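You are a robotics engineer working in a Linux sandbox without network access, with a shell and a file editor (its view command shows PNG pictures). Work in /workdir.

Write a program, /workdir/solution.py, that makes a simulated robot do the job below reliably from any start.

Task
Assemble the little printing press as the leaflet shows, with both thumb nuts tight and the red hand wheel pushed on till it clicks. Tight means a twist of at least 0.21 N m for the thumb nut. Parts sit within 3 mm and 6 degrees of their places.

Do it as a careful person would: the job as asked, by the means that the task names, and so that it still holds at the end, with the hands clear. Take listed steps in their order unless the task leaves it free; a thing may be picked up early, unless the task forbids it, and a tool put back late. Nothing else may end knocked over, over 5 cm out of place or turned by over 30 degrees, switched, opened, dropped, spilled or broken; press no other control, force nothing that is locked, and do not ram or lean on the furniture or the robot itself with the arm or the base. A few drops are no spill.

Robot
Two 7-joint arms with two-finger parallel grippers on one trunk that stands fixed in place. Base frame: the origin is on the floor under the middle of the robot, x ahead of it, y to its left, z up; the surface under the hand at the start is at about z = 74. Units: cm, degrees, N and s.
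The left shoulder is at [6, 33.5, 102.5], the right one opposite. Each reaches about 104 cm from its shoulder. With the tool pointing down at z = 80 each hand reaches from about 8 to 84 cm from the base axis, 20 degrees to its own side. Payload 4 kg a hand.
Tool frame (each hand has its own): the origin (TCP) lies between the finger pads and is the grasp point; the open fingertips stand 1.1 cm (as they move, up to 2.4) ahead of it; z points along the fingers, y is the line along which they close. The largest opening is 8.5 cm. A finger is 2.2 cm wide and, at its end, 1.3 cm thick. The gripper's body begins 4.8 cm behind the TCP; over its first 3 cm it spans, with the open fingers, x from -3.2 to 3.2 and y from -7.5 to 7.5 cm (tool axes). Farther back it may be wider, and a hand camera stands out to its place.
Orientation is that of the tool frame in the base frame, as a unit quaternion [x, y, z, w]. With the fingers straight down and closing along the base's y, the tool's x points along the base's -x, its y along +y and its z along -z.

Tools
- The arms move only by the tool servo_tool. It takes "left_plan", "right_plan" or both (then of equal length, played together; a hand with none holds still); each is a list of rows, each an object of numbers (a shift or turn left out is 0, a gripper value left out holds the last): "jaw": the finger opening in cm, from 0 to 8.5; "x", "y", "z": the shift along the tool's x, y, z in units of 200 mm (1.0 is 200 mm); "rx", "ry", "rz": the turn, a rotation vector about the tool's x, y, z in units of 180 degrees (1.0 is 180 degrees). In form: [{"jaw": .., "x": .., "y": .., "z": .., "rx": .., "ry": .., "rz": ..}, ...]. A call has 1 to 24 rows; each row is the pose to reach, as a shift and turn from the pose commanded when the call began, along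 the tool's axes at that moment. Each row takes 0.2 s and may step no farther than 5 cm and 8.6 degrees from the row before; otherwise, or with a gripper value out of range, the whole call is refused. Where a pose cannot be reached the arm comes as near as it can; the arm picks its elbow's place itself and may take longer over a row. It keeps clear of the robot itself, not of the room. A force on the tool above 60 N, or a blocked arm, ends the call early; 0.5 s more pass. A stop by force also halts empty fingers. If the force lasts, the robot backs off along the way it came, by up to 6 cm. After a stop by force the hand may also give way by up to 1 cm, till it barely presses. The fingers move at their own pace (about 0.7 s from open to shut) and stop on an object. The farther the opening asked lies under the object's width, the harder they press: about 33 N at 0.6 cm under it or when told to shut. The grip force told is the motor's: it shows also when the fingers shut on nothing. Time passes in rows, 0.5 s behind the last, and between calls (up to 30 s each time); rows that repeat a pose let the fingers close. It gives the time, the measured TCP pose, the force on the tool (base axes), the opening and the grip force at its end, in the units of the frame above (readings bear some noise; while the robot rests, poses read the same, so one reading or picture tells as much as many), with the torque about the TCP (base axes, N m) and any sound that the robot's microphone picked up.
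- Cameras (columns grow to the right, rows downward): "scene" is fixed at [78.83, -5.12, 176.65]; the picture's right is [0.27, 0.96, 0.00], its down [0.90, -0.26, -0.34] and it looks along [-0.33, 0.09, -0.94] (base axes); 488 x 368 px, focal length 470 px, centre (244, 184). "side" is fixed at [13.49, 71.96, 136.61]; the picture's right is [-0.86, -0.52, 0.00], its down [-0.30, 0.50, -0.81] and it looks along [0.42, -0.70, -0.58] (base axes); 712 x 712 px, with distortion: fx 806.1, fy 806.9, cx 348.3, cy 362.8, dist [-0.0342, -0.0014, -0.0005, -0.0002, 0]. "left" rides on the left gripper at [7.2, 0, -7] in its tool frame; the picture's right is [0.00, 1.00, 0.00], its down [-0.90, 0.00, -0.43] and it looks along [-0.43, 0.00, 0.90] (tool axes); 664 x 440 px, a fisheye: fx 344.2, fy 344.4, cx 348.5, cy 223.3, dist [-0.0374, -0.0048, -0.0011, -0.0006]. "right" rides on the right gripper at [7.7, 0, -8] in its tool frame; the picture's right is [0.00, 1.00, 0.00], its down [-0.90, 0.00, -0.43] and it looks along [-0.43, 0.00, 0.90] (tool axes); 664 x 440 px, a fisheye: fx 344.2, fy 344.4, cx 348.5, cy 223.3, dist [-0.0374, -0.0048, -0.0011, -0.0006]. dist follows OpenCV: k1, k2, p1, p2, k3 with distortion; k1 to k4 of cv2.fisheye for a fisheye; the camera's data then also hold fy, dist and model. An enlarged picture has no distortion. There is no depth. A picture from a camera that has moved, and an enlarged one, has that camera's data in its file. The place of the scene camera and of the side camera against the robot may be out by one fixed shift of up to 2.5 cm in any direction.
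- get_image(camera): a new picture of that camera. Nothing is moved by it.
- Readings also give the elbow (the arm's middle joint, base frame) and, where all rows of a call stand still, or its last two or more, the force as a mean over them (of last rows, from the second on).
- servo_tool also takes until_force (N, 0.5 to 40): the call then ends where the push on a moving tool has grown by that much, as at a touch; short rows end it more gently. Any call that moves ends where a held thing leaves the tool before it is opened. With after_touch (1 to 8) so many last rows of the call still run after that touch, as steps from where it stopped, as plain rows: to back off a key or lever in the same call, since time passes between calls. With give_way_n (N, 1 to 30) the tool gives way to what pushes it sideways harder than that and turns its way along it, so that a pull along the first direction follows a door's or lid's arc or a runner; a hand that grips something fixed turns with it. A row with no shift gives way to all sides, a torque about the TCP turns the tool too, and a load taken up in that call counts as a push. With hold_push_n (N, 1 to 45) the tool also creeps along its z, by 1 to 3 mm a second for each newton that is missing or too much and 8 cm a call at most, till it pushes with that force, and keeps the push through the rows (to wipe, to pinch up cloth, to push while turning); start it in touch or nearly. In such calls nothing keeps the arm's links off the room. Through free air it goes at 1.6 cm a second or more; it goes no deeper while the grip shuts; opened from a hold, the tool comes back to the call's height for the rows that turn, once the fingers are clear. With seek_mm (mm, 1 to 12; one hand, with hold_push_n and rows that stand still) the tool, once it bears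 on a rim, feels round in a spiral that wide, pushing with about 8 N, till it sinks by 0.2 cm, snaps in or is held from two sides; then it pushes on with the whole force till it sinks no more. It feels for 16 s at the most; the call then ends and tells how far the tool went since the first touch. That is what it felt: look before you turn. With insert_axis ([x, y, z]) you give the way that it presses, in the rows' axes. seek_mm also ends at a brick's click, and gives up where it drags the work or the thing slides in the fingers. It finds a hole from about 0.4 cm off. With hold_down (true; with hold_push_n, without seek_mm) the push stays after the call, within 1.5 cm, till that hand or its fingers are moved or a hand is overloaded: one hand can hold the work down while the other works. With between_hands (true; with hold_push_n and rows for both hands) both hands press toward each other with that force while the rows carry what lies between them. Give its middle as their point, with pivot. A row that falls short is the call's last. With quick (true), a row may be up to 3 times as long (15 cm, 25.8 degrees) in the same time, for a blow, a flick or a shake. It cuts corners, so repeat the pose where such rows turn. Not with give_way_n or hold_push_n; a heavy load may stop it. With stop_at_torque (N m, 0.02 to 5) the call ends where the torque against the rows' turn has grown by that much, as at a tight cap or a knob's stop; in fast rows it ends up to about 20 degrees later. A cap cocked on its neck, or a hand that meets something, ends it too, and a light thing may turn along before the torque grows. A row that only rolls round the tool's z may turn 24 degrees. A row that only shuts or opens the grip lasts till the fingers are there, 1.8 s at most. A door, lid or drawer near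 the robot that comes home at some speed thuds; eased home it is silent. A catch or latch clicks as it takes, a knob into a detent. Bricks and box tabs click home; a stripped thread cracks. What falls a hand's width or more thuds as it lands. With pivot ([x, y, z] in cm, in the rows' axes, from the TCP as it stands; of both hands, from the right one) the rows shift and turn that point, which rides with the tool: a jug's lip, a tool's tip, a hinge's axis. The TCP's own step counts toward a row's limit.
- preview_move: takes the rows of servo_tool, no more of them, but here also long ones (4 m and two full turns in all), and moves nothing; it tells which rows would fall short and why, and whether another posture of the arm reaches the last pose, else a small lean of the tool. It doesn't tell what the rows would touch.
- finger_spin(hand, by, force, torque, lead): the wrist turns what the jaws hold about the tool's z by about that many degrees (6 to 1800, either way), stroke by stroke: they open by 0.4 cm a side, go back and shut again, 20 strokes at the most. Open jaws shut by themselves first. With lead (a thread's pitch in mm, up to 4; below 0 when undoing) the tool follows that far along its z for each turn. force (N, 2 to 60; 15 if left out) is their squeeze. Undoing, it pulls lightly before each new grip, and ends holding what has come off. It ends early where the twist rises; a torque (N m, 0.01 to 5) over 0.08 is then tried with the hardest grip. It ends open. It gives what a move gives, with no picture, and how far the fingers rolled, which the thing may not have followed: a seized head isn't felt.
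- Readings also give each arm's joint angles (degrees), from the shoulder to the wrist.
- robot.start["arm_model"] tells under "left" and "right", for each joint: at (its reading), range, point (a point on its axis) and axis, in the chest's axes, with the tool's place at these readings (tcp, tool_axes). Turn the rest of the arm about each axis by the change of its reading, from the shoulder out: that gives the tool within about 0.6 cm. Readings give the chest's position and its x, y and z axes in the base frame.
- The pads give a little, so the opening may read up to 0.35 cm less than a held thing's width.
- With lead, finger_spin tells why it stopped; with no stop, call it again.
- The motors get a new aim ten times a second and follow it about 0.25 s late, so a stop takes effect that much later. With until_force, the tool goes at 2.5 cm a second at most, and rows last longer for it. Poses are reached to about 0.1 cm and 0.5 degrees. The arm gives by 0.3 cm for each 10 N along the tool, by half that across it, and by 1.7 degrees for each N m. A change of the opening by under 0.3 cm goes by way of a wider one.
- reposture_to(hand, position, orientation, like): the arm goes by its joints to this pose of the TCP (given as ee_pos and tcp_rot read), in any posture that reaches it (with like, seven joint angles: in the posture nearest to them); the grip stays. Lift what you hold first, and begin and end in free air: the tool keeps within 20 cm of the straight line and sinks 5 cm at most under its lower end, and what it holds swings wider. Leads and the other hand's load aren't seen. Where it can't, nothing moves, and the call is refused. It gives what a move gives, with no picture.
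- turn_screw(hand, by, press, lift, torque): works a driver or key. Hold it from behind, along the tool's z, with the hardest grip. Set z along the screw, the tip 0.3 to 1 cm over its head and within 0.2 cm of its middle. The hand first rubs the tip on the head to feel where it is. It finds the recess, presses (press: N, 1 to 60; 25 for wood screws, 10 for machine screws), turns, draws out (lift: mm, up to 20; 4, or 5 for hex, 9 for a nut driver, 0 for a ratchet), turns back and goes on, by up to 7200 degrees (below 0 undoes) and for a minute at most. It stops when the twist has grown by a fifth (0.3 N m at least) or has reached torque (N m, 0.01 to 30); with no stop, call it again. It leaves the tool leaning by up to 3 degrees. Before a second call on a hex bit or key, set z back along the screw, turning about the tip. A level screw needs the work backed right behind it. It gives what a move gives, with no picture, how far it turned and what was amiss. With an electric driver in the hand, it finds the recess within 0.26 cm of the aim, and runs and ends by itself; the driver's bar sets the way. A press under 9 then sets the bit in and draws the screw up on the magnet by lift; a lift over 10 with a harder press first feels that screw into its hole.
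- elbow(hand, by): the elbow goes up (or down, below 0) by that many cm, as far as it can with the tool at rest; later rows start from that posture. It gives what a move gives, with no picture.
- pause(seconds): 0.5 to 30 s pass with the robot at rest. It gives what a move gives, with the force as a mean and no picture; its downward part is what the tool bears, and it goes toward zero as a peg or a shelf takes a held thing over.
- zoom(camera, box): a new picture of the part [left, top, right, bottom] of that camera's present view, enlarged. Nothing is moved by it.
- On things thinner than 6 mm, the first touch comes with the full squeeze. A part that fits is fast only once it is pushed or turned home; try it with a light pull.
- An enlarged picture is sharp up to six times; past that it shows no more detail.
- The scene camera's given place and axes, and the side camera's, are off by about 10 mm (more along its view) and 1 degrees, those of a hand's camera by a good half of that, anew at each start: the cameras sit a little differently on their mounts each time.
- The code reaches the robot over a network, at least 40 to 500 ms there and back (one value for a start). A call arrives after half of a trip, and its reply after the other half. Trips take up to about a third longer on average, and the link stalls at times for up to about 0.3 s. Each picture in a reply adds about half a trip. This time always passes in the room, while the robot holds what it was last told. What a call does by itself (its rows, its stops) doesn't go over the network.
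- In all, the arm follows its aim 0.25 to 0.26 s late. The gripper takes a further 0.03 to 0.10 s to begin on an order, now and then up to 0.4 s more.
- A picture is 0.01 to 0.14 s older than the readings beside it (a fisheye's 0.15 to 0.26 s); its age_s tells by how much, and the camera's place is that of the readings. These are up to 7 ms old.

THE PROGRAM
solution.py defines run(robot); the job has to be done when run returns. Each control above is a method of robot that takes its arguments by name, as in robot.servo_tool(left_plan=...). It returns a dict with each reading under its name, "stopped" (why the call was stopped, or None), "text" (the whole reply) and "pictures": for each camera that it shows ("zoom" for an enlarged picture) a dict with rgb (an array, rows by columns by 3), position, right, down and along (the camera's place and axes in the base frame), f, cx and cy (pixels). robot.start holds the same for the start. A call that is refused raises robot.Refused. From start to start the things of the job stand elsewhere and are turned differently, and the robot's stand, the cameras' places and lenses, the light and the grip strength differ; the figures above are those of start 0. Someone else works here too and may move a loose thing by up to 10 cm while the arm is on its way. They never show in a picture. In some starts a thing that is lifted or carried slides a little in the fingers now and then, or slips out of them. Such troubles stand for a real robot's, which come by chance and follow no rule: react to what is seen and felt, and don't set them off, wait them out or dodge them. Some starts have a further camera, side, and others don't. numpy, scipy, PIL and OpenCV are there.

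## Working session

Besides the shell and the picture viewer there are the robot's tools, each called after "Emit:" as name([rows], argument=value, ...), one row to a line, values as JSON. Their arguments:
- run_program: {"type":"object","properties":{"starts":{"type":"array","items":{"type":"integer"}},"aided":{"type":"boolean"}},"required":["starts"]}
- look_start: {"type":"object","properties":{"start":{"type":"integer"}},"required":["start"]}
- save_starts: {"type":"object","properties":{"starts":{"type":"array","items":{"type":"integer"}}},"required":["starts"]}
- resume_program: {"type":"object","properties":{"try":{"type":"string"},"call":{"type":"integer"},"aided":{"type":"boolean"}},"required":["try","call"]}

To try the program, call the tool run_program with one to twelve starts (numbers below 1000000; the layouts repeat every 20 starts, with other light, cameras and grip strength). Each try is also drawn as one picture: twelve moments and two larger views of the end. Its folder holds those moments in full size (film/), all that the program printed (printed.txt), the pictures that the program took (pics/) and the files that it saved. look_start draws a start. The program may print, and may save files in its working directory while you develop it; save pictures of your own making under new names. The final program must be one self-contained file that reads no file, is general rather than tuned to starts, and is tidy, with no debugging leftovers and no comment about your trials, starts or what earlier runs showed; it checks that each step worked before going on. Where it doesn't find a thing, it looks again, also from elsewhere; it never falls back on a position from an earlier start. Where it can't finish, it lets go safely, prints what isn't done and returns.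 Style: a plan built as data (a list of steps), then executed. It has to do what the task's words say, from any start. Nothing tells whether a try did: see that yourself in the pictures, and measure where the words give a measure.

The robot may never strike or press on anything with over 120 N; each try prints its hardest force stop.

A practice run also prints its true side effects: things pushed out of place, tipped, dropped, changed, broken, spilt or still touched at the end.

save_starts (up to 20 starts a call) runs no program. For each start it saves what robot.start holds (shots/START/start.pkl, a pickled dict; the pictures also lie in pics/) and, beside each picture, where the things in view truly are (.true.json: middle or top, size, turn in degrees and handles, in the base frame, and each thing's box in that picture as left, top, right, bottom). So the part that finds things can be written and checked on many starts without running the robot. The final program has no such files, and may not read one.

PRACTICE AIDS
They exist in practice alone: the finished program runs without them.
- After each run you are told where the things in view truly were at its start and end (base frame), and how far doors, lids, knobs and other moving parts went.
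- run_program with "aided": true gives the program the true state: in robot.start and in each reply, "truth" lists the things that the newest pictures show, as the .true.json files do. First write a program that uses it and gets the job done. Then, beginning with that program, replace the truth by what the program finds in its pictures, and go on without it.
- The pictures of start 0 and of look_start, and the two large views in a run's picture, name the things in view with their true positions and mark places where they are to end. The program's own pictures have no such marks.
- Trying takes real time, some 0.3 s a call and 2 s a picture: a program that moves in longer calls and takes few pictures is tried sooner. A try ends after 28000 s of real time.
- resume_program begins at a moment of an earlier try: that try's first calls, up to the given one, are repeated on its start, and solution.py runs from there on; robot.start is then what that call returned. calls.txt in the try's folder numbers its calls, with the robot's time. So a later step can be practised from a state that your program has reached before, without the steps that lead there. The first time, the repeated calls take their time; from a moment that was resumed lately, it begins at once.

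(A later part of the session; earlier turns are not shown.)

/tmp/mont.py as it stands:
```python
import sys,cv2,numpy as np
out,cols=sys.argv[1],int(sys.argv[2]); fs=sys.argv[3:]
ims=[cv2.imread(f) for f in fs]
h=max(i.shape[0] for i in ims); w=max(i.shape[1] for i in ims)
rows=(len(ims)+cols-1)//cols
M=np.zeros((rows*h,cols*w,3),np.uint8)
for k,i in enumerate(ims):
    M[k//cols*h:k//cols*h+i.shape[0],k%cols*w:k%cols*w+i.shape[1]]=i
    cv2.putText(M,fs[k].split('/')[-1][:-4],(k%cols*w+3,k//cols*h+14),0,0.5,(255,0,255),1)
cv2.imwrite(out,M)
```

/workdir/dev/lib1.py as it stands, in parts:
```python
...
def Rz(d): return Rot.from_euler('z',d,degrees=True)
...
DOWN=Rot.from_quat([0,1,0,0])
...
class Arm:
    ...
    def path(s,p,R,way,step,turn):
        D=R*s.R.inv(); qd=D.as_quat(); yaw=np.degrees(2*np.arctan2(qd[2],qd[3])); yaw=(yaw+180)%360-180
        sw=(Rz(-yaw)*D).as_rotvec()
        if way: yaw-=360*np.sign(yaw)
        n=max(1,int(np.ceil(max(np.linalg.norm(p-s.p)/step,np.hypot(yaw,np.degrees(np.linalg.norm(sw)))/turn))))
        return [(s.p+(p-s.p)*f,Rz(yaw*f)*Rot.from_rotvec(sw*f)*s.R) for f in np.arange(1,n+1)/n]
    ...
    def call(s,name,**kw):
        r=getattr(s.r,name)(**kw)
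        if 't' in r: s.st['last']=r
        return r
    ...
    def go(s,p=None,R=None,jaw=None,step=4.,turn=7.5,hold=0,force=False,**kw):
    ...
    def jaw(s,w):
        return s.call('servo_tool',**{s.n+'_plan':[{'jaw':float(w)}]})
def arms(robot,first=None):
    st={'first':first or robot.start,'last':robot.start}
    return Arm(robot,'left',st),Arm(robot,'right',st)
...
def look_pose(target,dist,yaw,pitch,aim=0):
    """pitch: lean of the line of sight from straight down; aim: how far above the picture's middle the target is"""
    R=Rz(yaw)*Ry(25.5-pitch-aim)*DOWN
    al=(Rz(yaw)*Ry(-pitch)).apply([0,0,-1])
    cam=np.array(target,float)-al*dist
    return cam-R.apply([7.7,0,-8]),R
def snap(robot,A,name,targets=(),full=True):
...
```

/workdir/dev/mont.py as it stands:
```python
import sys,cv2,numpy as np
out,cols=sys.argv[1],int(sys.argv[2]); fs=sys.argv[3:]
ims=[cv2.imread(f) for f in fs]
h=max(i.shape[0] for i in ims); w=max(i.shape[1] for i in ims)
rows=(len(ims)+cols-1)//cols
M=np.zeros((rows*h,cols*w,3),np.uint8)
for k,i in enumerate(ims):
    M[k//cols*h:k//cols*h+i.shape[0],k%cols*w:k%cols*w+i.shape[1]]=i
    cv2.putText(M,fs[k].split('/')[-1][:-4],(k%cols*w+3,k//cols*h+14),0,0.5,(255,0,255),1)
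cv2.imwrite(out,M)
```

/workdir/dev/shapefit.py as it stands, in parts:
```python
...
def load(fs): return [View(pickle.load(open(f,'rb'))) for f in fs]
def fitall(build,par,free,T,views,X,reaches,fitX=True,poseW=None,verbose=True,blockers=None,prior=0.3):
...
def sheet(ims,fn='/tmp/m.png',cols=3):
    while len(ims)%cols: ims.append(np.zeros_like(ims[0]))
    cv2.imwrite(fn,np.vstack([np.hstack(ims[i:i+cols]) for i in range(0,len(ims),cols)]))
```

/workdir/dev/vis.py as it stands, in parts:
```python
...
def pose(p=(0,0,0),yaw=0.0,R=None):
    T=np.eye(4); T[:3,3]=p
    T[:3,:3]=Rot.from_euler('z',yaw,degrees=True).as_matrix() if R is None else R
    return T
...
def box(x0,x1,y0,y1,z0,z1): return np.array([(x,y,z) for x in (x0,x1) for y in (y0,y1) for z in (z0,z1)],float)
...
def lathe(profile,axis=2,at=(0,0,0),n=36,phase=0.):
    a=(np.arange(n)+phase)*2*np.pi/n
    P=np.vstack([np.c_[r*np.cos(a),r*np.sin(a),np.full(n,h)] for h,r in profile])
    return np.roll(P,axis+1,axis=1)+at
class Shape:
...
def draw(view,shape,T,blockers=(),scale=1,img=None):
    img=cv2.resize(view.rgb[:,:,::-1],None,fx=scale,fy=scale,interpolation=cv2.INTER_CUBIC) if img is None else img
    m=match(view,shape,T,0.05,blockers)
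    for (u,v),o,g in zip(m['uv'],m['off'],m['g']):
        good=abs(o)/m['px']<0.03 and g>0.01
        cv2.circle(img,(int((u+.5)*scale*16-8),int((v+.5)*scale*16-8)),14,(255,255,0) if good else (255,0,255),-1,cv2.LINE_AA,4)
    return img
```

View /tmp/m.png

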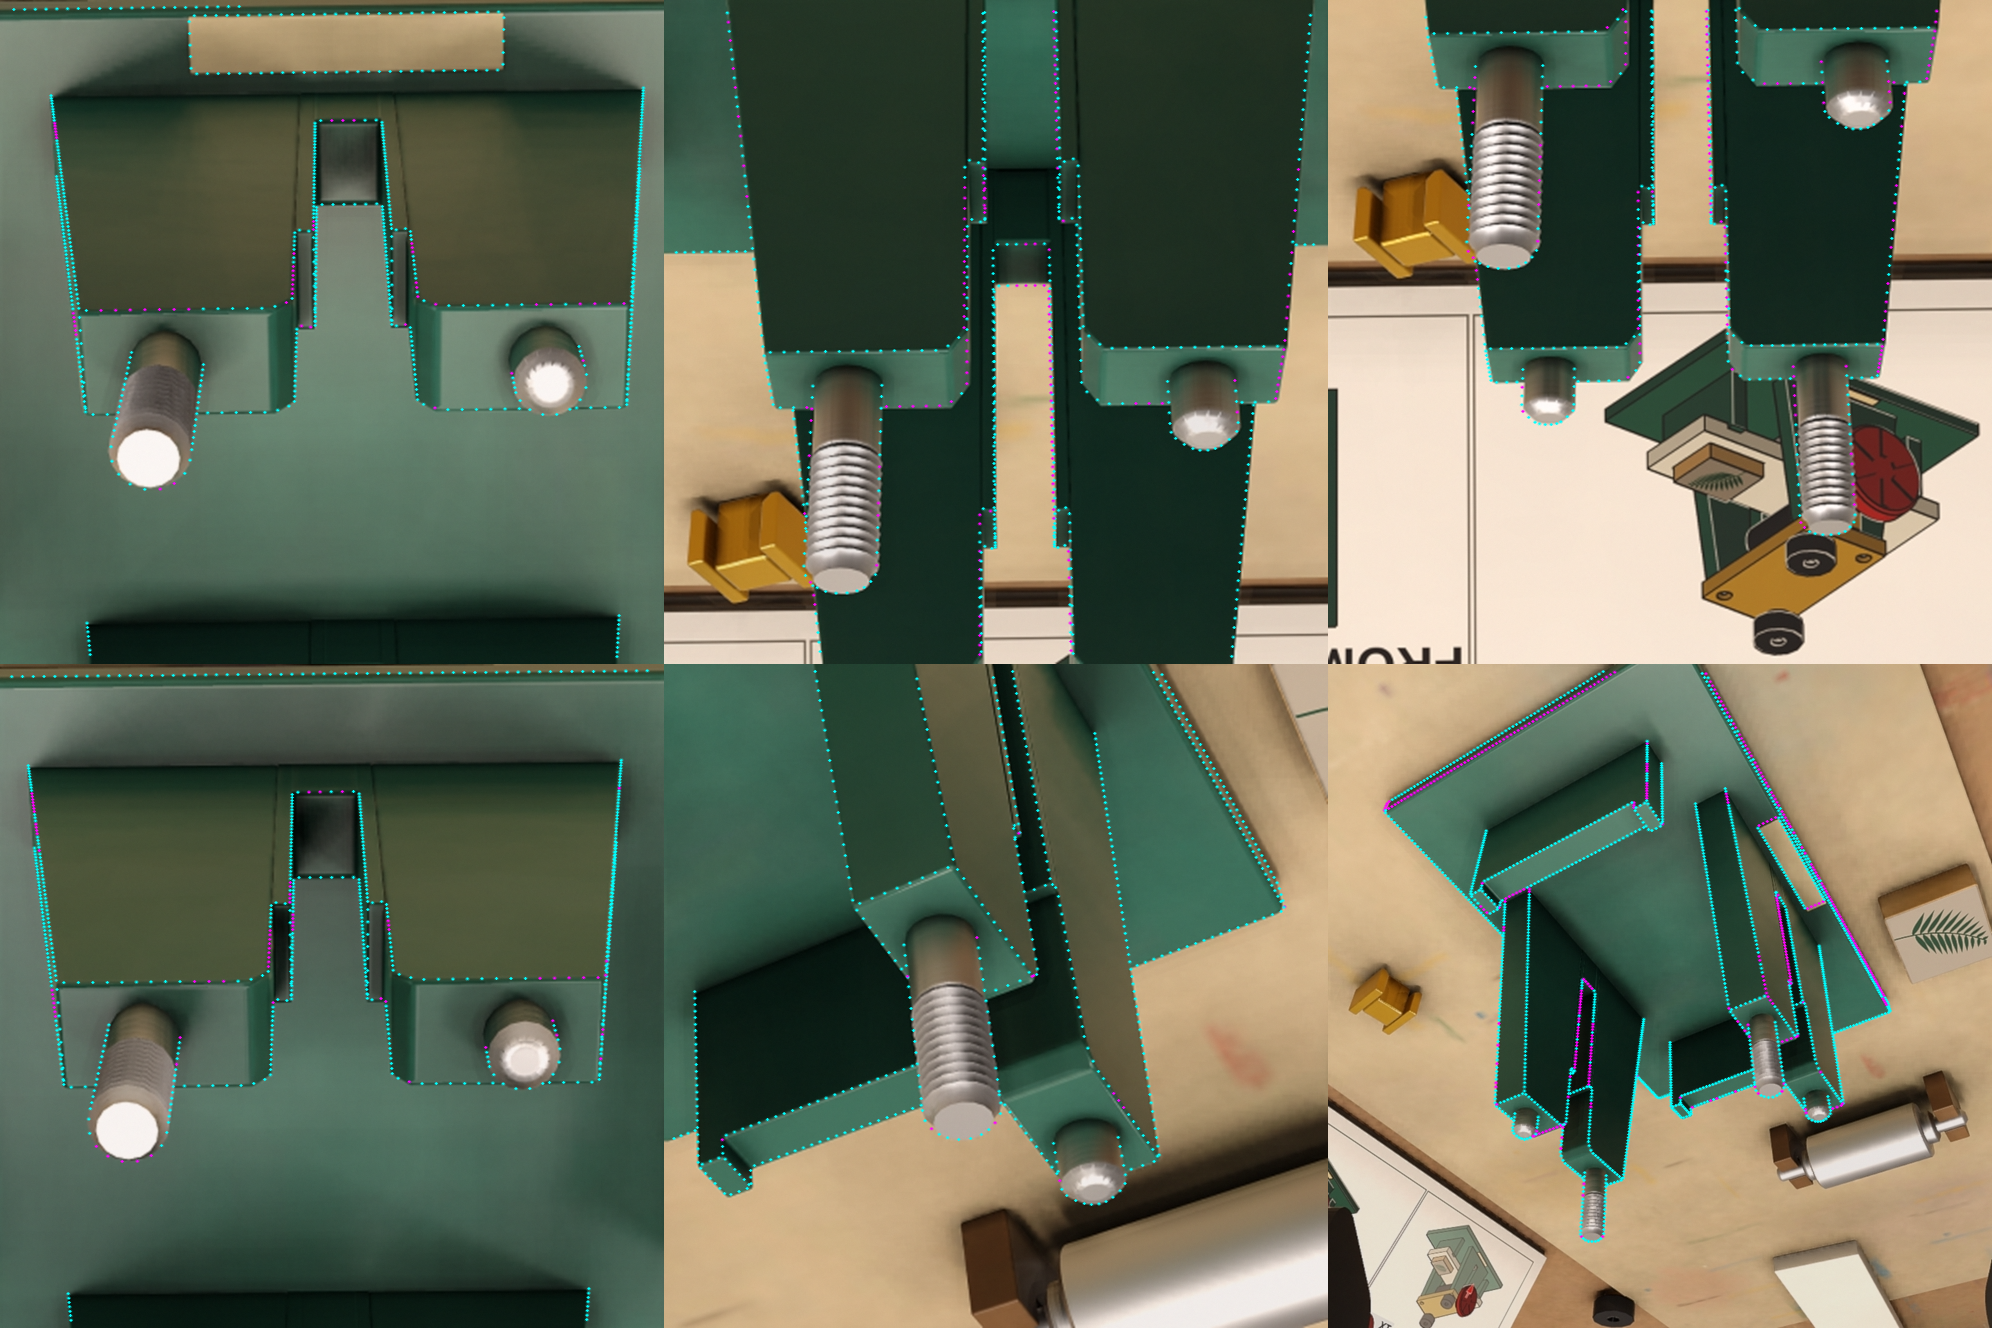

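```bash
cd /workdir && cat > dev/fitparts.py <<'E'
import sys; sys.path.insert(0,'/workdir/dev')
from shapefit import *
from fitframe import frame
par,T,X=pickle.load(open('/tmp/fr.pkl','rb'))
D='/workdir/runs/006_start0/'
V=load(sorted(glob.glob(D+'g??_z0.pkl')))
X['left']=pose((0,0,-2.9)); T=pose((50.12,0,74.7))
_,T=fitall(frame,par,[],T,V,X,[.5,.5,.4,.3,.2,.1,.06,.05])
pickle.dump(X,open('/tmp/X0.pkl','wb'))
def ring(r,c,axis=2,n=20): return lathe([(0,r)],axis,c,n)
UP=np.array([0,0,1.])
def roller(p):
    globals().update(p)
    return Shape([lathe([(-bl,br-.08),(-bl+.08,br),(bl-.08,br),(bl,br-.08)],0),lathe([(-sl,sr-.1),(-sl+.1,sr),(sl-.1,sr),(sl,sr-.1)],0),lathe([(j0,jr-.15),(j0+.2,jr),(j1-.2,jr),(j1,jr-.15)],0)],spacing=.15)
def wheel(p):
    globals().update(p)
    return Shape([lathe([(-1.6,wr-wc),(-1.6+wc,wr),(w1-wc,wr),(w1,wr-wc)],0,n=48),lathe([(w1,hr),(h1,hr)],0)],[(ring(hole,(h1,0,0),0),np.array([1.,0,0]))],spacing=.15)
def bed(p):
    globals().update(p)
    return Shape([box(-a,a,-b,b,-.55,.55)],[(np.array([(-c,y0,.55),(c,y0,.55),(c,y1,.55),(-c,y1,.55)]),UP)])
def fern(p):
    globals().update(p)
    return Shape([box(-a,a,-b,b,-c,c)],spacing=.1)
def bear(p):
    globals().update(p)
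    return Shape([box(-a,-a0,-b,b,-c,c),box(a0,a,-b,b,-c,c),box(-a0,a0,-b0,b0,-c,c)],spacing=.08)
def plate(p):
    globals().update(p)
    return Shape([box(-a,a,-b,b,-.5,.5)],[(ring(hr,(i*hx,j*hy,.5)),UP) for i in(-1,1) for j in (-1,1)])
def nut(p):
    globals().update(p)
    return Shape([lathe([(z0,r),(.85,r)],n=12,phase=.5)],[(ring(hr,(0,0,.85)),UP)],spacing=.1)
ims=[]
jobs=[('steel',roller,dict(bl=2.8,br=1.4,sl=3.5,sr=.8,j0=-5,j1=5,jr=.4),pose((48.12,17,76.6)),[0,0,0,1e4,0,0]),
('rub',roller,dict(bl=2.8,br=1.4,sl=3.5,sr=.8,j0=-7.4,j1=5,jr=.6),pose((48.18,-16.9,76.8)),[0,0,0,1e4,0,0]),
('wheel',wheel,dict(wr=2.9,wc=.2,w1=-.2,hr=1.1,h1=1.6,hole=.65),pose((44.6,-24.8,77.9)),[0,0,0,1e4,0,0]),
('bed',bed,dict(a=2.8,b=8.8,c=1.9,y0=-7.7,y1=-3.5),pose((56.92,37.6,75.1),173),[0]*6),
('fern',fern,dict(a=1.8,b=2,c=.7),pose((40.82,5.7,75.3),177),[0]*6),
('bear',bear,dict(a=1.05,a0=.65,b=1,b0=.6,c=.8),pose((62.62,-2.6,75.4),-80),[0]*6),
('plate',plate,dict(a=5.2,b=2.9,hx=4.2,hy=2,hr=.45),pose((63.68,-26.8,75.1),90),[0]*6),
('nut',nut,dict(z0=-.45,r=1.5,hr=.45),pose((45,-39.7,74.9),0),[0]*6)]
for nm,b,p,T,w in jobs:
    print('==',nm)
    V=load(sorted(glob.glob(D+nm+'?_z0.pkl')))
    _,T=fitall(b,p,[],T,V,X,[.3,.2,.15],False,np.array(w)+1e-2,False)
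    p,T=fitall(b,p,list(p),T,V,X,[.15,.15,.1,.1,.07,.05,.05],False,np.array(w)+1e-2,prior=.1)
    ims.append(cv2.resize(draw(V[-1],b(p),T),(500,500),interpolation=cv2.INTER_AREA))
sheet(ims,cols=4)
E
time python3 dev/fitparts.py
```

```text
med [0.015 0.016 0.018 0.016 0.017]
T [5.0127e+01 1.6000e-02 7.4719e+01] [-0.05 -0.    0.07]
left [ 0.091  0.184 -2.554] [-0.199 -0.442  0.493]
{}
== steel
med [0.007 0.012 0.006]
T [48.116 16.959 76.594] [-0.    0.11 -0.04]
{'bl': 2.822, 'br': 1.409, 'sl': 3.381, 'sr': 0.809, 'j0': -4.993, 'j1': 5.019, 'jr': 0.4}
== rub
med [0.007 0.012 0.009 0.005]
T [ 48.177 -16.925  76.849] [ 0.   -0.03  0.02]
{'bl': 2.887, 'br': 1.389, 'sl': 3.469, 'sr': 0.799, 'j0': -7.365, 'j1': 5.031, 'jr': 0.595}
== wheel
med [0.003 0.005 0.005 0.007]
T [ 44.579 -24.839  77.955] [ 0.   -0.01  0.07]
{'wr': 2.894, 'wc': 0.194, 'w1': -0.201, 'hr': 1.101, 'h1': 1.595, 'hole': 0.64}
== bedTraceback (most recent call last):
  File "/workdir/dev/fitparts.py", line 46, in <module>
    p,T=fitall(b,p,list(p),T,V,X,[.15,.15,.1,.1,.07,.05,.05],False,np.array(w)+1e-2,prior=.1)
        ~~~~~~^^^^^^^^^^^^^^^^^^^^^^^^^^^^^^^^^^^^^^^^^^^^^^^^^^^^^^^^^^^^^^^^^^^^^^^^^^^^^^^
  File "/workdir/dev/shapefit.py", line 10, in fitall
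    S=build(par); D=[]
TypeError: 'float' object is not callable

real	0m37.882s
user	0m57.102s
sys	0m2.040s
```

View /tmp/m.png

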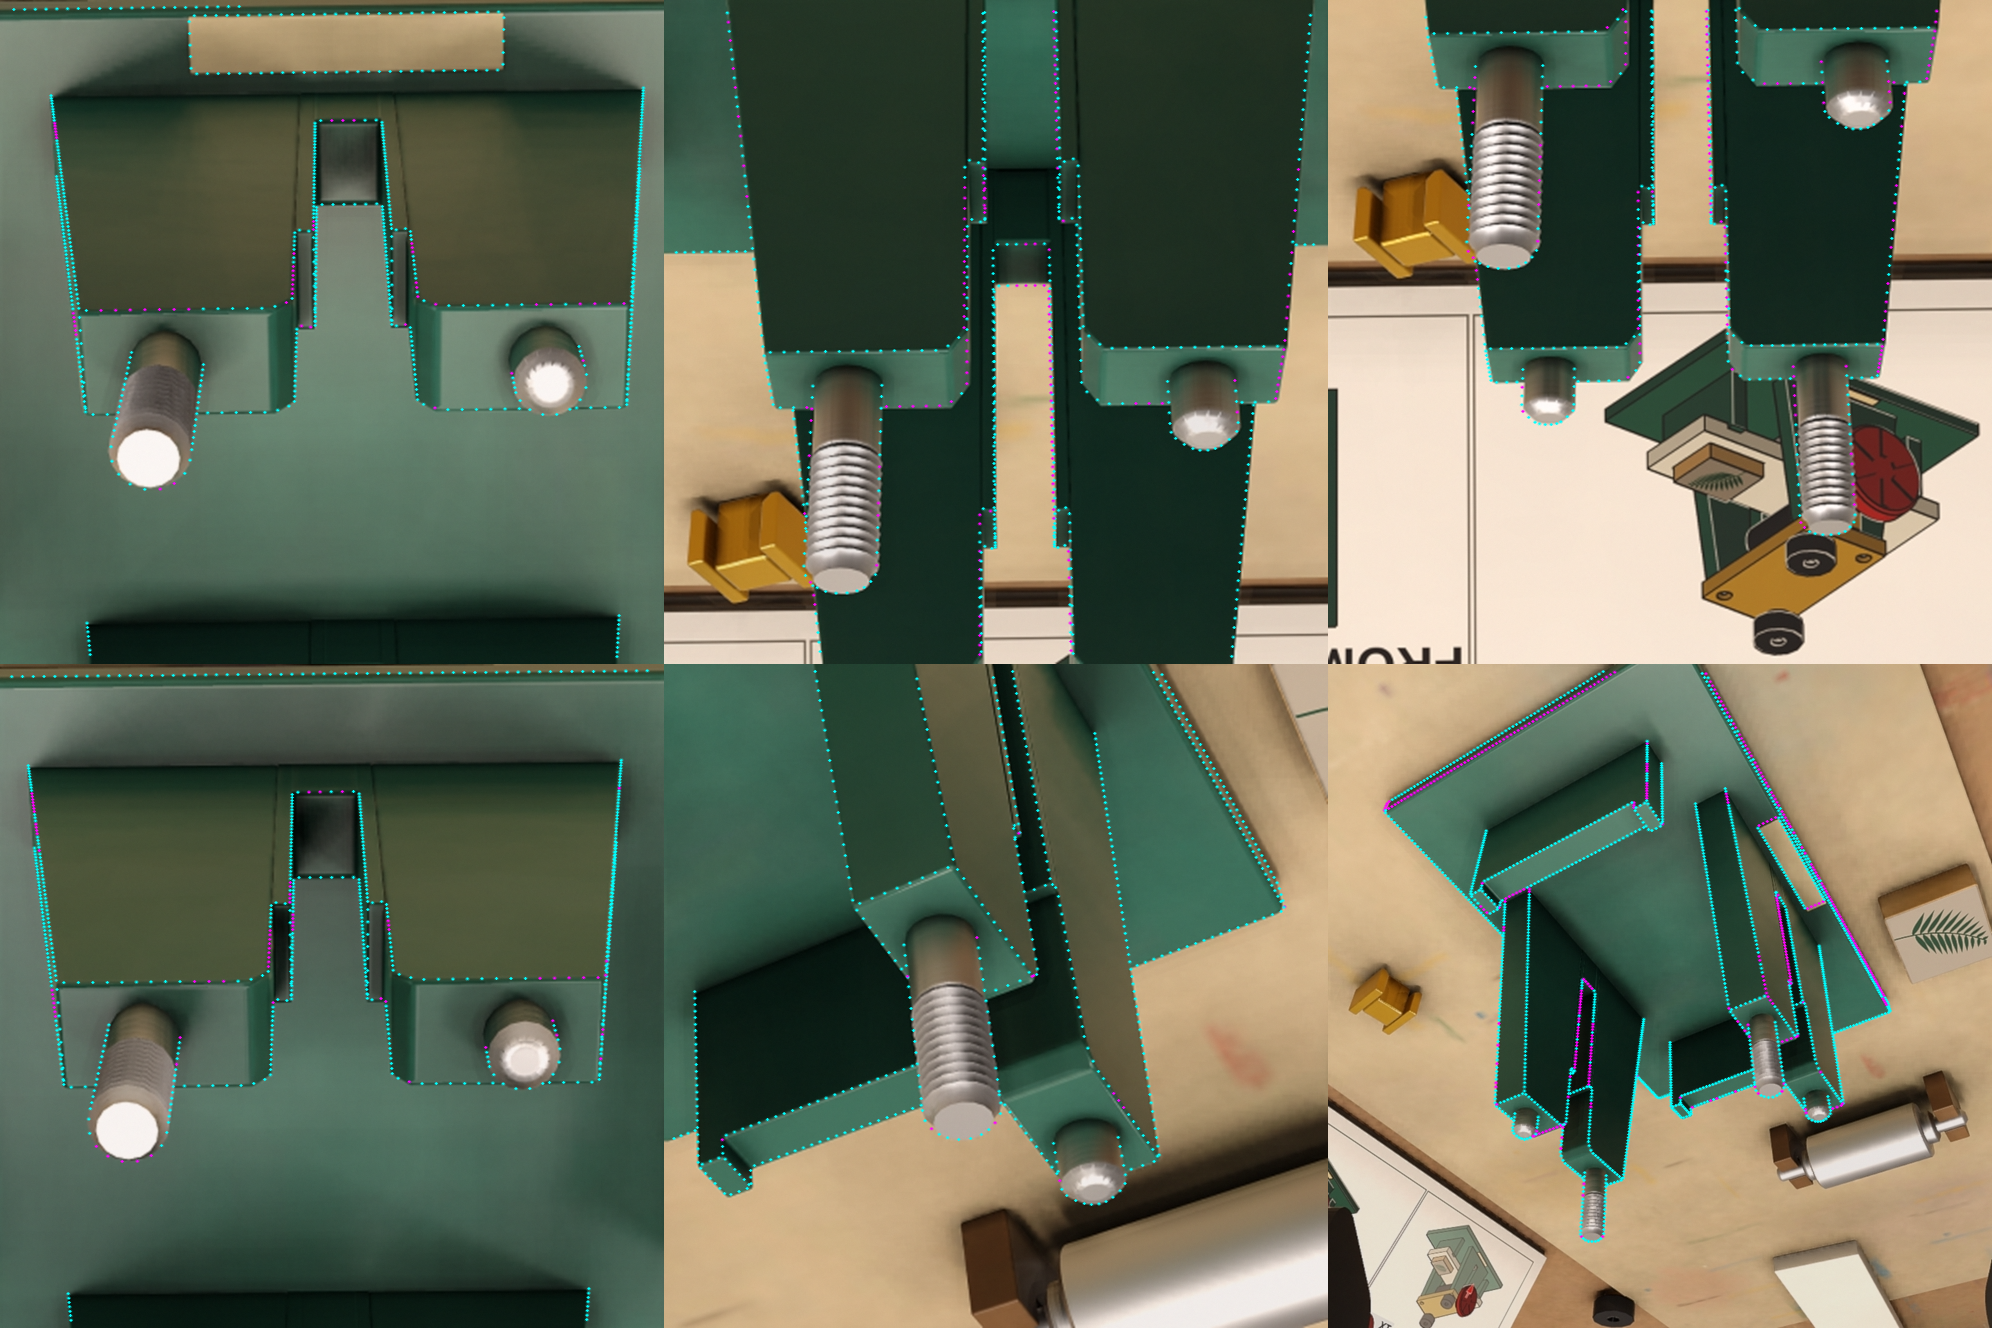

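```bash
cd /workdir && sed -i 's/for nm,b,p,T,w in jobs:/for nm,bb,p,T,w in jobs[3:]:/; s/fitall(b,p/fitall(bb,p/g; s/draw(V\[-1\],b(p)/draw(V[-1],bb(p)/' dev/fitparts.py && export OPENBLAS_NUM_THREADS=1 && time python3 dev/fitparts.py
```

```text
med [0.015 0.016 0.018 0.016 0.017]
T [5.0127e+01 1.6000e-02 7.4719e+01] [-0.05 -0.    0.07]
left [ 0.091  0.184 -2.554] [-0.199 -0.442  0.493]
{}
== bed
med [0.006 0.004 0.011]
T [56.914 37.605 75.094] [ -0.     0.71 173.38]
{'a': 2.8, 'b': 8.822, 'c': 1.877, 'y0': -7.686, 'y1': -3.537}
== fern
med [0.003 0.009 0.007]
T [40.814  5.724 75.328] [1.6000e-01 3.9000e-01 1.7728e+02]
{'a': 1.795, 'b': 1.996, 'c': 0.695}
== bear
med [0.009 0.008]
T [62.62  -2.585 75.413] [ -0.71  -0.09 -79.9 ]
{'a': 1.019, 'a0': 0.668, 'b': 0.98, 'b0': 0.551, 'c': 0.767}
== plate
med [0.01  0.006 0.003 0.02 ]
T [ 63.697 -26.775  75.115] [-1.200e-01  8.000e-02  8.993e+01]
{'a': 5.189, 'b': 2.881, 'hx': 4.199, 'hy': 2.0, 'hr': 0.466}
== nut
med [0.01  0.008 0.009 0.012]
T [ 44.963 -39.702  74.94 ] [ 4.4  -0.29 -1.19]
{'z0': -0.365, 'r': 1.488, 'hr': 0.436}
real	0m9.325s
user	0m8.816s
sys	0m0.243s
```

View /tmp/m.png

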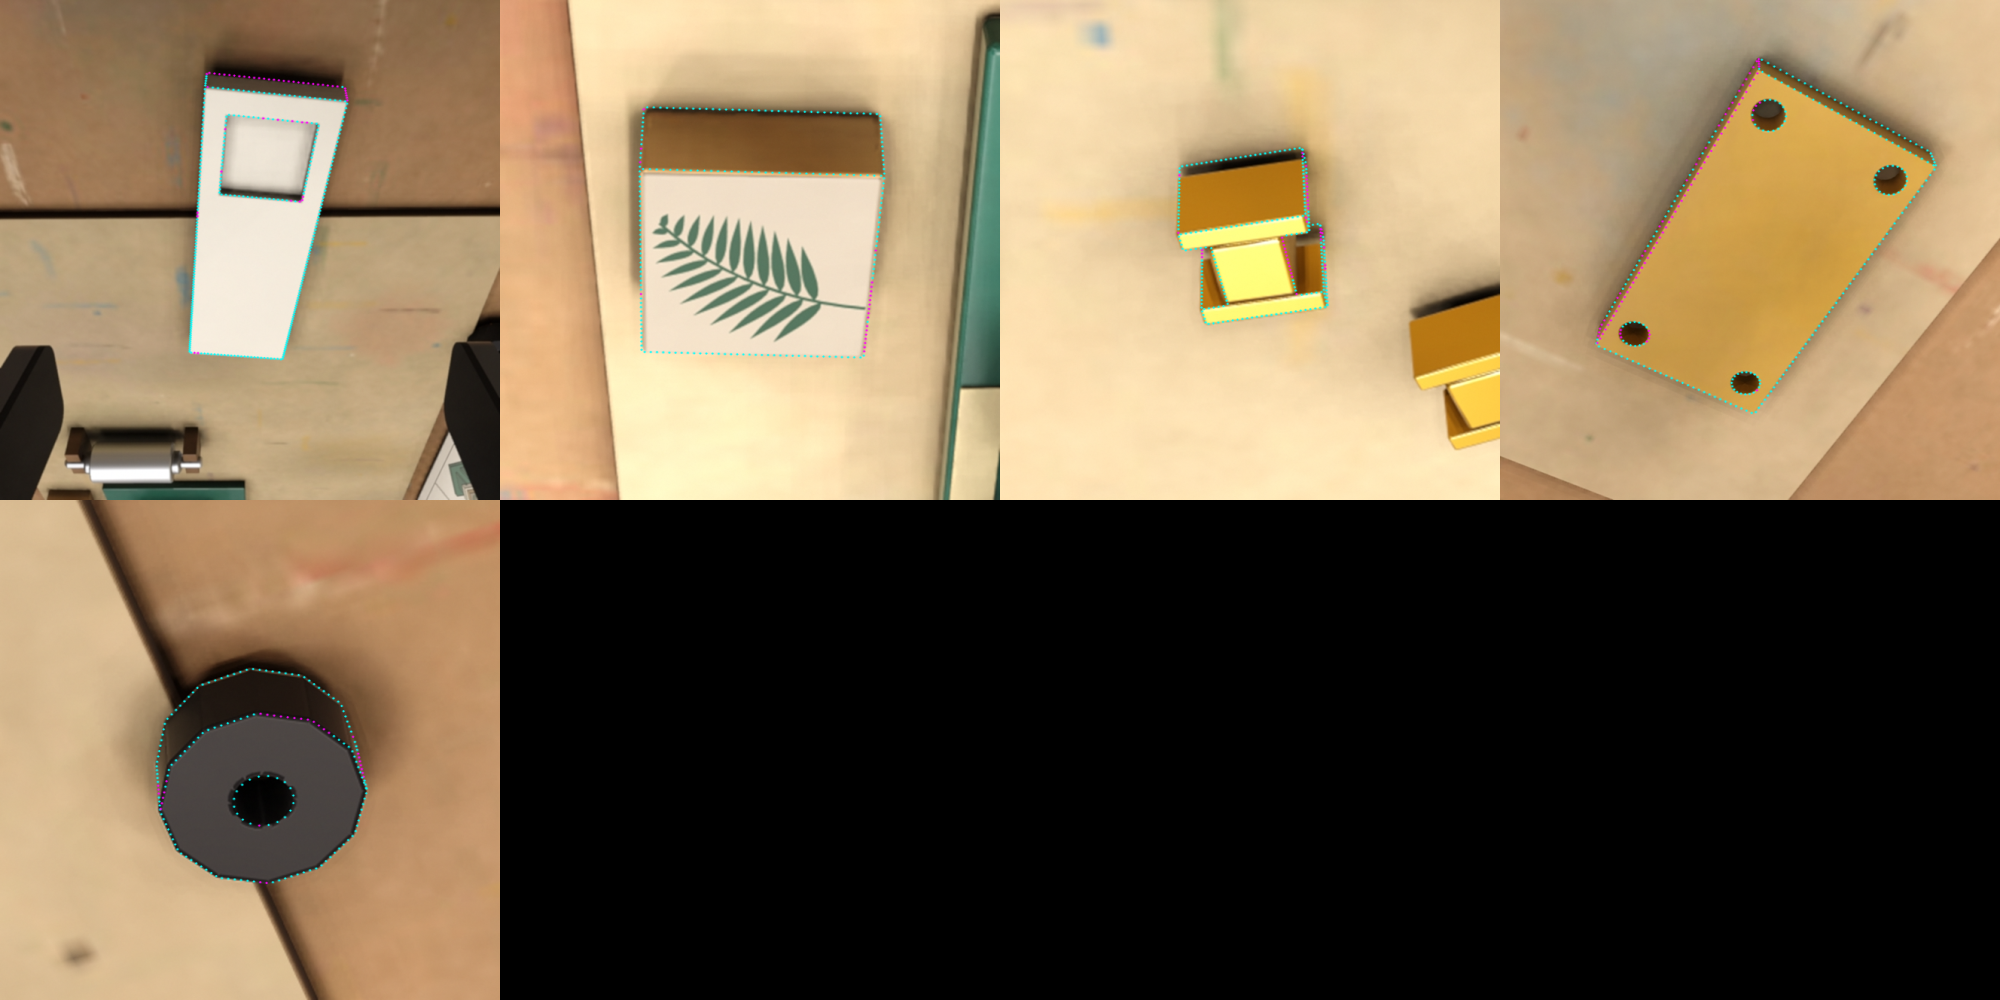

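```bash
cd /workdir && cat > dev/exp1.py <<'E'
def tip(w): return 2.4-5.72*(0.9947-np.sqrt(1-(w/11.44-0.1028)**2))
F0=np.array([50.2,0,74.6])
def rep(A,tag):
    r=A.last; print(f"{tag:10s}",A.n,A.p,'F',A.F,'T',A.T,'gap',A.gap,r[A.n+'_grip_force'],r['stopped'] or '',[ (k,v) for k,v in r.items() if not k.startswith(('left','right','chest')) and k not in('t','text','pictures','stopped')] or '')
def fine(A,p,R):
    A.go(p,R,hold=1)
    for _ in range(2):
        if np.abs(A.p-p).max()>0.025 or np.degrees((A.R.inv()*R).magnitude())>0.15: A.go(p,R,hold=1)
def pick(A,p,yaw,w,name):
    R=Rz(yaw)*DOWN; p=np.array(p,float)
    A.go(np.r_[A.p[:2],max(A.p[2],97)])
    A.go(np.r_[p[:2],97],R,jaw=min(8.5,w+1.6))
    A.go(p+[0,0,4],R,hold=1); snap(A.r,A,name+'_pre',[(p-[0,0,2],130)])
    fine(A,p+[0,0,2.5],R)
    A.go(p,R,step=.5,until_force=5,hold=1); rep(A,'at')
    A.jaw(0); rep(A,'shut')
    A.go(p+[0,0,4],R,step=1.5,hold=1); rep(A,'up'); snap(A.r,A,name+'_held',[(A.p-[0,0,2],130)])
    A.go(np.r_[p[:2],97],R)
def place(A,p,yaw,w,name,above,B=None):
    R=Rz(yaw)*DOWN; p=F0+p
    A.go(np.r_[p[:2],97],R)
    fine(A,p+[0,0,above],R); rep(A,'above'); snap(A.r,A,name+'_over',[(A.p-[0,0,2],130)])
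    if B: snap(A.r,B,name+'_oth',[(A.p-[0,0,1],90)])
    while A.p[2]>p[2]+0.6:
        z=max(p[2]+0.4,A.p[2]-2.)
        r=A.go(np.r_[p[:2],z],R,step=.2,until_force=4); rep(A,'down')
        if r['stopped']: break
    r=A.go(p-[0,0,.5],R,step=.06,until_force=4); rep(A,'touch'); print('   rel',A.p-p)
    A.call('pause',seconds=1); rep(A,'rest')
    if B: snap(A.r,B,name+'_oth2',[(A.p+[0,0,2],130)])
def release(A,w):
    A.jaw(w+1.0); rep(A,'open')
    A.go(A.p+[0,0,3],step=1); A.go(np.r_[A.p[:2],99])
def watch(A,sg):
    p,Q=look_pose(F0+[0,0,8],36,-90 if sg>0 else -270,60,0); A.go(np.r_[p[:2],100],Q); A.go(p,Q); A.pred=A.q
def run(robot):
    L,R=arms(robot)
    watch(R,-1)
    pick(L,[48.19,16.96,76.58+1.55],-180,2.8,'steel'); place(L,[0,0,2.7+1.55],-180,2.8,'steel',8,R); release(L,2.8)
    a=np.radians(173.4); c=np.array([57,37.6,74.6+.25+tip(5.6)])+5.2*np.array([-np.sin(a),np.cos(a),0])
    pick(L,c,173.4-90,5.6,'bed'); place(L,[0,5.2,4.1+.25+tip(5.6)],-90,5.6,'bed',8.5,R); release(L,5.6)
    pick(L,[40.89,5.72,74.6+.75+tip(3.6)],177.3-90,3.6,'fern'); place(L,[0,-5.6,4.7+.75+tip(3.6)],-90,3.6,'fern',2,None); release(L,3.6)
    watch(L,1)
    pick(R,[48.2,-17.04,76.82+1.55],-180,2.8,'rub'); place(R,[0,0,7.55+1.55],-180,2.8,'rub',3.5,L); release(R,2.8)
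    pick(R,[62.7,-2.6,74.6+.5+tip(2.)],-80,2.0,'b1') if 0 else None
    pick(R,[62.7,-2.59,74.6+.5+tip(2.)],-80-90,2.05,'b1'); place(R,[4.2,0,8.15+.5+tip(2.)],-90,2.05,'b1',2.2,L); release(R,2.05)
    pick(R,[66.6,-5.7,74.6+.5+tip(2.)],113-270,2.05,'b2'); place(R,[-4.2,0,8.15+.5+tip(2.)],-90,2.05,'b2',2.2,L); release(R,2.05)
    pick(R,[63.72,-26.89,74.6+.25+tip(5.8)],-90,5.8,'plate'); place(R,[0,0,9.85+.25+tip(5.8)],-180,5.8,'plate',3.2,L); release(R,5.8)
E
cat dev/lib1.py dev/exp1.py > solution.py
```

```text
(no output)
```

Emit:
run_program(starts=[0], aided=true)

```text
start 0: the program ran to its end; ended at 400 s after 257 calls; force stops 0; side effects: none; picture: runs/007_start0/film.png
truly, at the start (base frame, cm): steel roller middle [48.2, 17.0, 76.6], turned -90.0 degrees; rubber roller middle [47.0, -17.0, 76.8], turned -90.0 degrees; press bed middle [57.0, 37.6, 75.1], turned 83.0 degrees; fern printing block middle [40.9, 5.7, 75.3], turned 87.0 degrees; brass bearing middle [62.7, -2.6, 75.4], turned -170.0 degrees; brass bearing middle [66.6, -5.7, 75.4], turned 23.0 degrees; top plate middle [63.7, -26.9, 75.1], turned 0.0 degrees; thumb nut middle [71.4, 29.0, 74.9], turned -129.0 degrees; thumb nut middle [45.0, -39.8, 74.9], turned -16.0 degrees; red hand wheel middle [44.6, -24.9, 77.9], turned -90.0 degrees; hand press frame middle [50.2, 0.0, 80.8], turned -90.0 degrees; beige project board middle [54.2, 0.0, 75.4], turned -90.0 degrees; printing press leaflet middle [81.2, 0.0, 87.3], turned -90.0 degrees
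truly, at the end (base frame, cm): steel roller middle [50.2, 0.0, 77.3], turned -90.0 degrees; rubber roller middle [49.1, 0.0, 82.2], turned -90.0 degrees; press bed middle [50.2, 0.0, 79.3], turned -90.0 degrees; fern printing block middle [50.2, -5.6, 80.1], turned -90.0 degrees; brass bearing middle [54.4, 0.1, 83.6], turned -90.0 degrees; brass bearing middle [63.1, -12.6, 75.4], turned 43.0 degrees; top plate middle [50.3, 0.1, 84.9], turned -90.0 degrees; thumb nut middle [71.4, 29.0, 74.9], turned -129.0 degrees; thumb nut middle [45.0, -39.8, 74.9], turned -17.0 degrees; red hand wheel middle [44.6, -24.9, 77.9], turned -90.0 degrees; hand press frame middle [50.2, 0.0, 80.8], turned -90.0 degrees; beige project board middle [54.2, 0.0, 75.4], turned -90.0 degrees; printing press leaflet middle [81.2, 0.0, 87.3], turned -90.0 degrees
 -90.0, 'tilt': 90, 'foot_top_z': [75.0, 80.8]}, {'name': 'hand press frame', 'centre': [50.2, 0.0, 80.8], 'size': [19.0, 12.0, 12.4], 'yaw': -90.0, 'tilt': 0, 'foot_top_z': [74.6, 86.9]}, {'name': 'beige project board', 'centre': [54.2, 0.0, 75.4], 'size': [78.0, 32.0, 2.8], 'yaw': -90.0, 'tilt': 0, 'foot_top_z': [74.0, 76.8]}, {'name': 'printing press leaflet', 'centre': [81.2, 0.0, 87.3], 'size': [42.0, 19.3, 26.5], 'yaw': -90.0, 'tilt': 0, 'foot_top_z': [74.0, 100.5]}])]
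plate_oth2 [50.2  20.35 98.34] [ 7.248 -0.083 -6.974] [  6.8  25.5  18.7  97.3 -43.9  72.4 -60.1] [ 0. -0. -0.  0.  0. -0. -0.]
open       right [5.031e+01 7.000e-02 8.676e+01] F [ 0.5 -0.3  0.3] T [-0.01  0.   -0.01] gap 6.85 0.0  [('truth', [{'name': 'steel roller', 'centre': [50.2, 0.0, 77.3], 'size': [2.8, 2.8, 10.0], 'yaw': -90.0, 'tilt': 90, 'foot_top_z': [75.6, 78.9]}, {'name': 'rubber roller', 'centre': [49.1, 0.0, 82.2], 'size': [2.8, 2.8, 12.4], 'yaw': -90.0, 'tilt': 90, 'foot_top_z': [80.6, 83.8]}, {'name': 'press bed', 'centre': [50.2, 0.0, 79.3], 'size': [17.6, 5.6, 1.1], 'yaw': -90.0, 'tilt': 0, 'foot_top_z': [78.7, 79.8]}, {'name': 'fern printing block', 'centre': [50.2, -5.6, 80.1], 'size': [4.0, 3.6, 1.4], 'yaw': -90.0, 'tilt': 0, 'foot_top_z': [79.3, 80.8]}, {'name': 'brass bearing', 'centre': [54.4, 0.1, 83.6], 'size': [2.0, 2.1, 1.6], 'yaw': -90.0, 'tilt': 1, 'foot_top_z': [82.7, 84.4]}, {'name': 'brass bearing', 'centre': [63.1, -12.6, 75.4], 'size': [2.0, 2.1, 1.6], 'yaw': 43.0, 'tilt': 0, 'foot_top_z': [74.6, 76.2]}, {'name': 'top plate', 'centre': [50.3, 0.1, 84.9], 'size': [5.8, 10.4, 1.0], 'yaw': -90.0, 'tilt': 0, 'foot_top_z': [84.4, 85.4]}, {'name': 'thumb nut', 'centre': [71.4, 29.0, 74.9], 'size': [3.0, 3.0, 1.7], 'yaw': -129.0, 'tilt': 3, 'foot_top_z': [73.9, 75.8]}, {'name': 'thumb nut', 'centre': [45.0, -39.8, 74.9], 'size': [3.0, 3.0, 1.7], 'yaw': -17.0, 'tilt': 4, 'foot_top_z': [73.9, 75.9]}, {'name': 'red hand wheel', 'centre': [44.6, -24.9, 77.9], 'size': [5.8, 5.8, 3.2], 'yaw': -90.0, 'tilt': 90, 'foot_top_z': [75.0, 80.8]}, {'name': 'hand press frame', 'centre': [50.2, 0.0, 80.8], 'size': [19.0, 12.0, 12.4], 'yaw': -90.0, 'tilt': 0, 'foot_top_z': [74.6, 86.9]}, {'name': 'beige project board', 'centre': [54.2, 0.0, 75.4], 'size': [78.0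, 32.0, 2.8], 'yaw': -90.0, 'tilt': 0, 'foot_top_z': [74.0, 76.8]}, {'name': 'printing press leaflet', 'centre': [81.2, 0.0, 87.3], 'size': [42.0, 19.3, 26.5], 'yaw': -90.0, 'tilt': 0, 'foot_top_z': [74.0, 100.5]}])]
```

```bash
cd /workdir; cat $(ls -d runs/* | tail -1)/printed.txt | grep -v -E '^\w+_(pre|held|over|oth)' | cut -c1-190 | grep -v truth | head -130
```

```text
stopped: stopped in row 13 (left hand): the force on the tool changed by as much as was asked; the commanded pose now lies on the row's line, as far along as the tool got
touch      left [5.016e+01 5.000e-02 7.886e+01] F [-0.3 -0.1 -2.1] T [ 0.03 -0.03 -0.03] gap 2.75 32.7 stopped in row 13 (left hand): the force on the tool changed by as much as was asked; t
   rel [-0.04  0.05  0.01]
stopped: stopped in row 12 (left hand): the force on the tool changed by as much as was asked; the commanded pose now lies on the row's line, as far along as the tool got
touch      left [50.17  5.27 81.13] F [0.1 0.  1.4] T [ 0.03 -0.02  0.  ] gap 5.6 33.0 stopped in row 12 (left hand): the force on the tool changed by as much as was asked; the commanded pos
   rel [-0.03        0.07        0.19469331]
stopped: stopped in row 14 (left hand): the force on the tool changed by as much as was asked; the commanded pose now lies on the row's line, as far along as the tool got
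touch      left [50.2  -5.61 82.42] F [0.9 0.6 0.5] T [-0.01  0.   -0.01] gap 3.59 32.6 stopped in row 14 (left hand): the force on the tool changed by as much as was asked; the commanded po
   rel [ 0.         -0.01        0.06955924]
stopped: stopped in row 6 (right hand): the force on the tool changed by as much as was asked; the commanded pose now lies on the row's line, as far along as the tool got
touch      right [5.017e+01 3.000e-02 8.390e+01] F [-0.7 -0.3  0.7] T [-0.01 -0.04  0.02] gap 2.79 32.9 stopped in row 6 (right hand): the force on the tool changed by as much as was asked; 
   rel [-0.03  0.03  0.2 ]
stopped: stopped in row 7 (right hand): the force on the tool changed by as much as was asked; the commanded pose now lies on the row's line, as far along as the tool got
down       right [ 5.444e+01 -3.000e-02  8.711e+01] F [-0.1 -1.9  1.5] T [-0.02 -0.04  0.01] gap 2.13 33.4 stopped in row 7 (right hand): the force on the tool changed by as much as was aske
stopped: stopped in row 7 (right hand): the force on the tool changed by as much as was asked; the commanded pose now lies on the row's line, as far along as the tool got
touch      right [ 5.445e+01 -4.000e-02  8.706e+01] F [-1.  -1.3  0.4] T [-0.07 -0.02  0.  ] gap 2.13 33.0 stopped in row 7 (right hand): the force on the tool changed by as much as was aske
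   rel [ 0.05      -0.04       1.3945399]
stopped: stopped in row 8 (right hand): the force on the tool changed by as much as was asked; the commanded pose now lies on the row's line, as far along as the tool got
down       right [4.596e+01 2.000e-02 8.681e+01] F [ 0.6 -0.3 -0.8] T [ 0.01 -0.02 -0.02] gap 0.0 26.6 stopped in row 8 (right hand): the force on the tool changed by as much as was asked; t
stopped: stopped in row 6 (right hand): the force on the tool changed by as much as was asked; the commanded pose now lies on the row's line, as far along as the tool got
touch      right [4.598e+01 3.000e-02 8.681e+01] F [ 0.8 -0.1  0.6] T [-0.03 -0.02  0.  ] gap 0.0 23.2 stopped in row 6 (right hand): the force on the tool changed by as much as was asked; t
   rel [-0.02       0.03       1.1445399]
stopped: stopped in row 6 (right hand): the force on the tool changed by as much as was asked; the commanded pose now lies on the row's line, as far along as the tool got
down       right [ 5.018e+01 -2.000e-02  8.914e+01] F [-0.7  0.5 -2.2] T [-0.01 -0.01  0.01] gap 5.81 32.9 stopped in row 6 (right hand): the force on the tool changed by as much as was aske
stopped: stopped in row 4 (right hand): the force on the tool changed by as much as was asked; the commanded pose now lies on the row's line, as far along as the tool got
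touch      right [50.19  0.1  86.73] F [-0.3  0.5 -0.4] T [ 0.02 -0.03  0.01] gap 5.81 32.7 stopped in row 4 (right hand): the force on the tool changed by as much as was asked; the commande
   rel [-0.01        0.1         0.08775032]
```

```bash
cd /workdir && D=runs/007_start0; sed 's/ \[(.truth.*//; s/stopped in row.*//' $D/printed.txt | grep -v -E '^(stopped|\w+_(pre|held|over|oth))' | cut -c1-120 | awk 'NR>50' | head -40; python3 dev/mont.py /tmp/m.png 3 $D/{steel_oth2_z0,steel_held_z0,steel_over_z0,b1_pre_z0,b2_pre_z0,b1_oth2_z0}.png
```

```text
rest       right [ 5.446e+01 -2.000e-02  8.713e+01] F [ 0.4 -2.   0.5] T [-0.07  0.02 -0.04] gap 2.13 32.3 
open       right [54.48  0.1  87.  ] F [0.1 0.4 1.3] T [-0.02  0.01 -0.03] gap 3.07 0.1 
at         right [66.59 -5.81 77.46] F [0.7 0.4 0.2] T [-0.01  0.   -0.02] gap 3.69 0.0 
shut       right [66.6  -5.8  77.47] F [ 1.  -0.3  0.9] T [0.   0.02 0.02] gap 0.0 26.5 
up         right [66.59 -5.6  81.65] F [ 0.8 -0.1 -0.3] T [ 0.02 -0.02 -0.02] gap 0.0 26.9 
above      right [4.596e+01 6.000e-02 8.793e+01] F [ 0.2 -0.3 -0.3] T [-0.01  0.    0.01] gap 0.0 26.5 
down       right [4.596e+01 2.000e-02 8.681e+01] F [ 0.6 -0.3 -0.8] T [ 0.01 -0.02 -0.02] gap 0.0 26.6 
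touch      right [4.598e+01 3.000e-02 8.681e+01] F [ 0.8 -0.1  0.6] T [-0.03 -0.02  0.  ] gap 0.0 23.2 
   rel [-0.02       0.03       1.1445399]
rest       right [ 4.610e+01 -1.000e-02  8.683e+01] F [ 0.2  0.1 -0.2] T [-0.02  0.01 -0.01] gap 0.0 26.6 
open       right [ 4.611e+01 -1.000e-02  8.683e+01] F [0.  0.  0.3] T [ 0.03  0.   -0.01] gap 3.07 0.0 
at         right [ 63.73 -26.95  76.86] F [ 0.   0.7 -0.1] T [-0.01 -0.01 -0.01] gap 7.43 0.1 
shut       right [ 63.73 -26.94  76.9 ] F [0.6 0.5 0.2] T [-0.03 -0.02  0.03] gap 5.81 32.2 
up         right [ 63.78 -26.82  80.71] F [-0.1  0.3 -1.5] T [ 0.01  0.01 -0.01] gap 5.81 32.8 
above      right [ 5.021e+01 -4.000e-02  8.979e+01] F [ 0.6 -0.8 -1.9] T [ 0.01  0.02 -0.01] gap 5.81 32.2 
down       right [ 5.018e+01 -2.000e-02  8.914e+01] F [-0.7  0.5 -2.2] T [-0.01 -0.01  0.01] gap 5.81 32.9 
touch      right [50.19  0.1  86.73] F [-0.3  0.5 -0.4] T [ 0.02 -0.03  0.01] gap 5.81 32.7 
   rel [-0.01        0.1         0.08775032]
rest       right [50.19  0.1  86.73] F [-3.3 -0.5  1.2] T [ 0.02 -0.03 -0.02] gap 5.81 32.3 
open       right [5.031e+01 7.000e-02 8.676e+01] F [ 0.5 -0.3  0.3] T [-0.01  0.   -0.01] gap 6.85 0.0 
```

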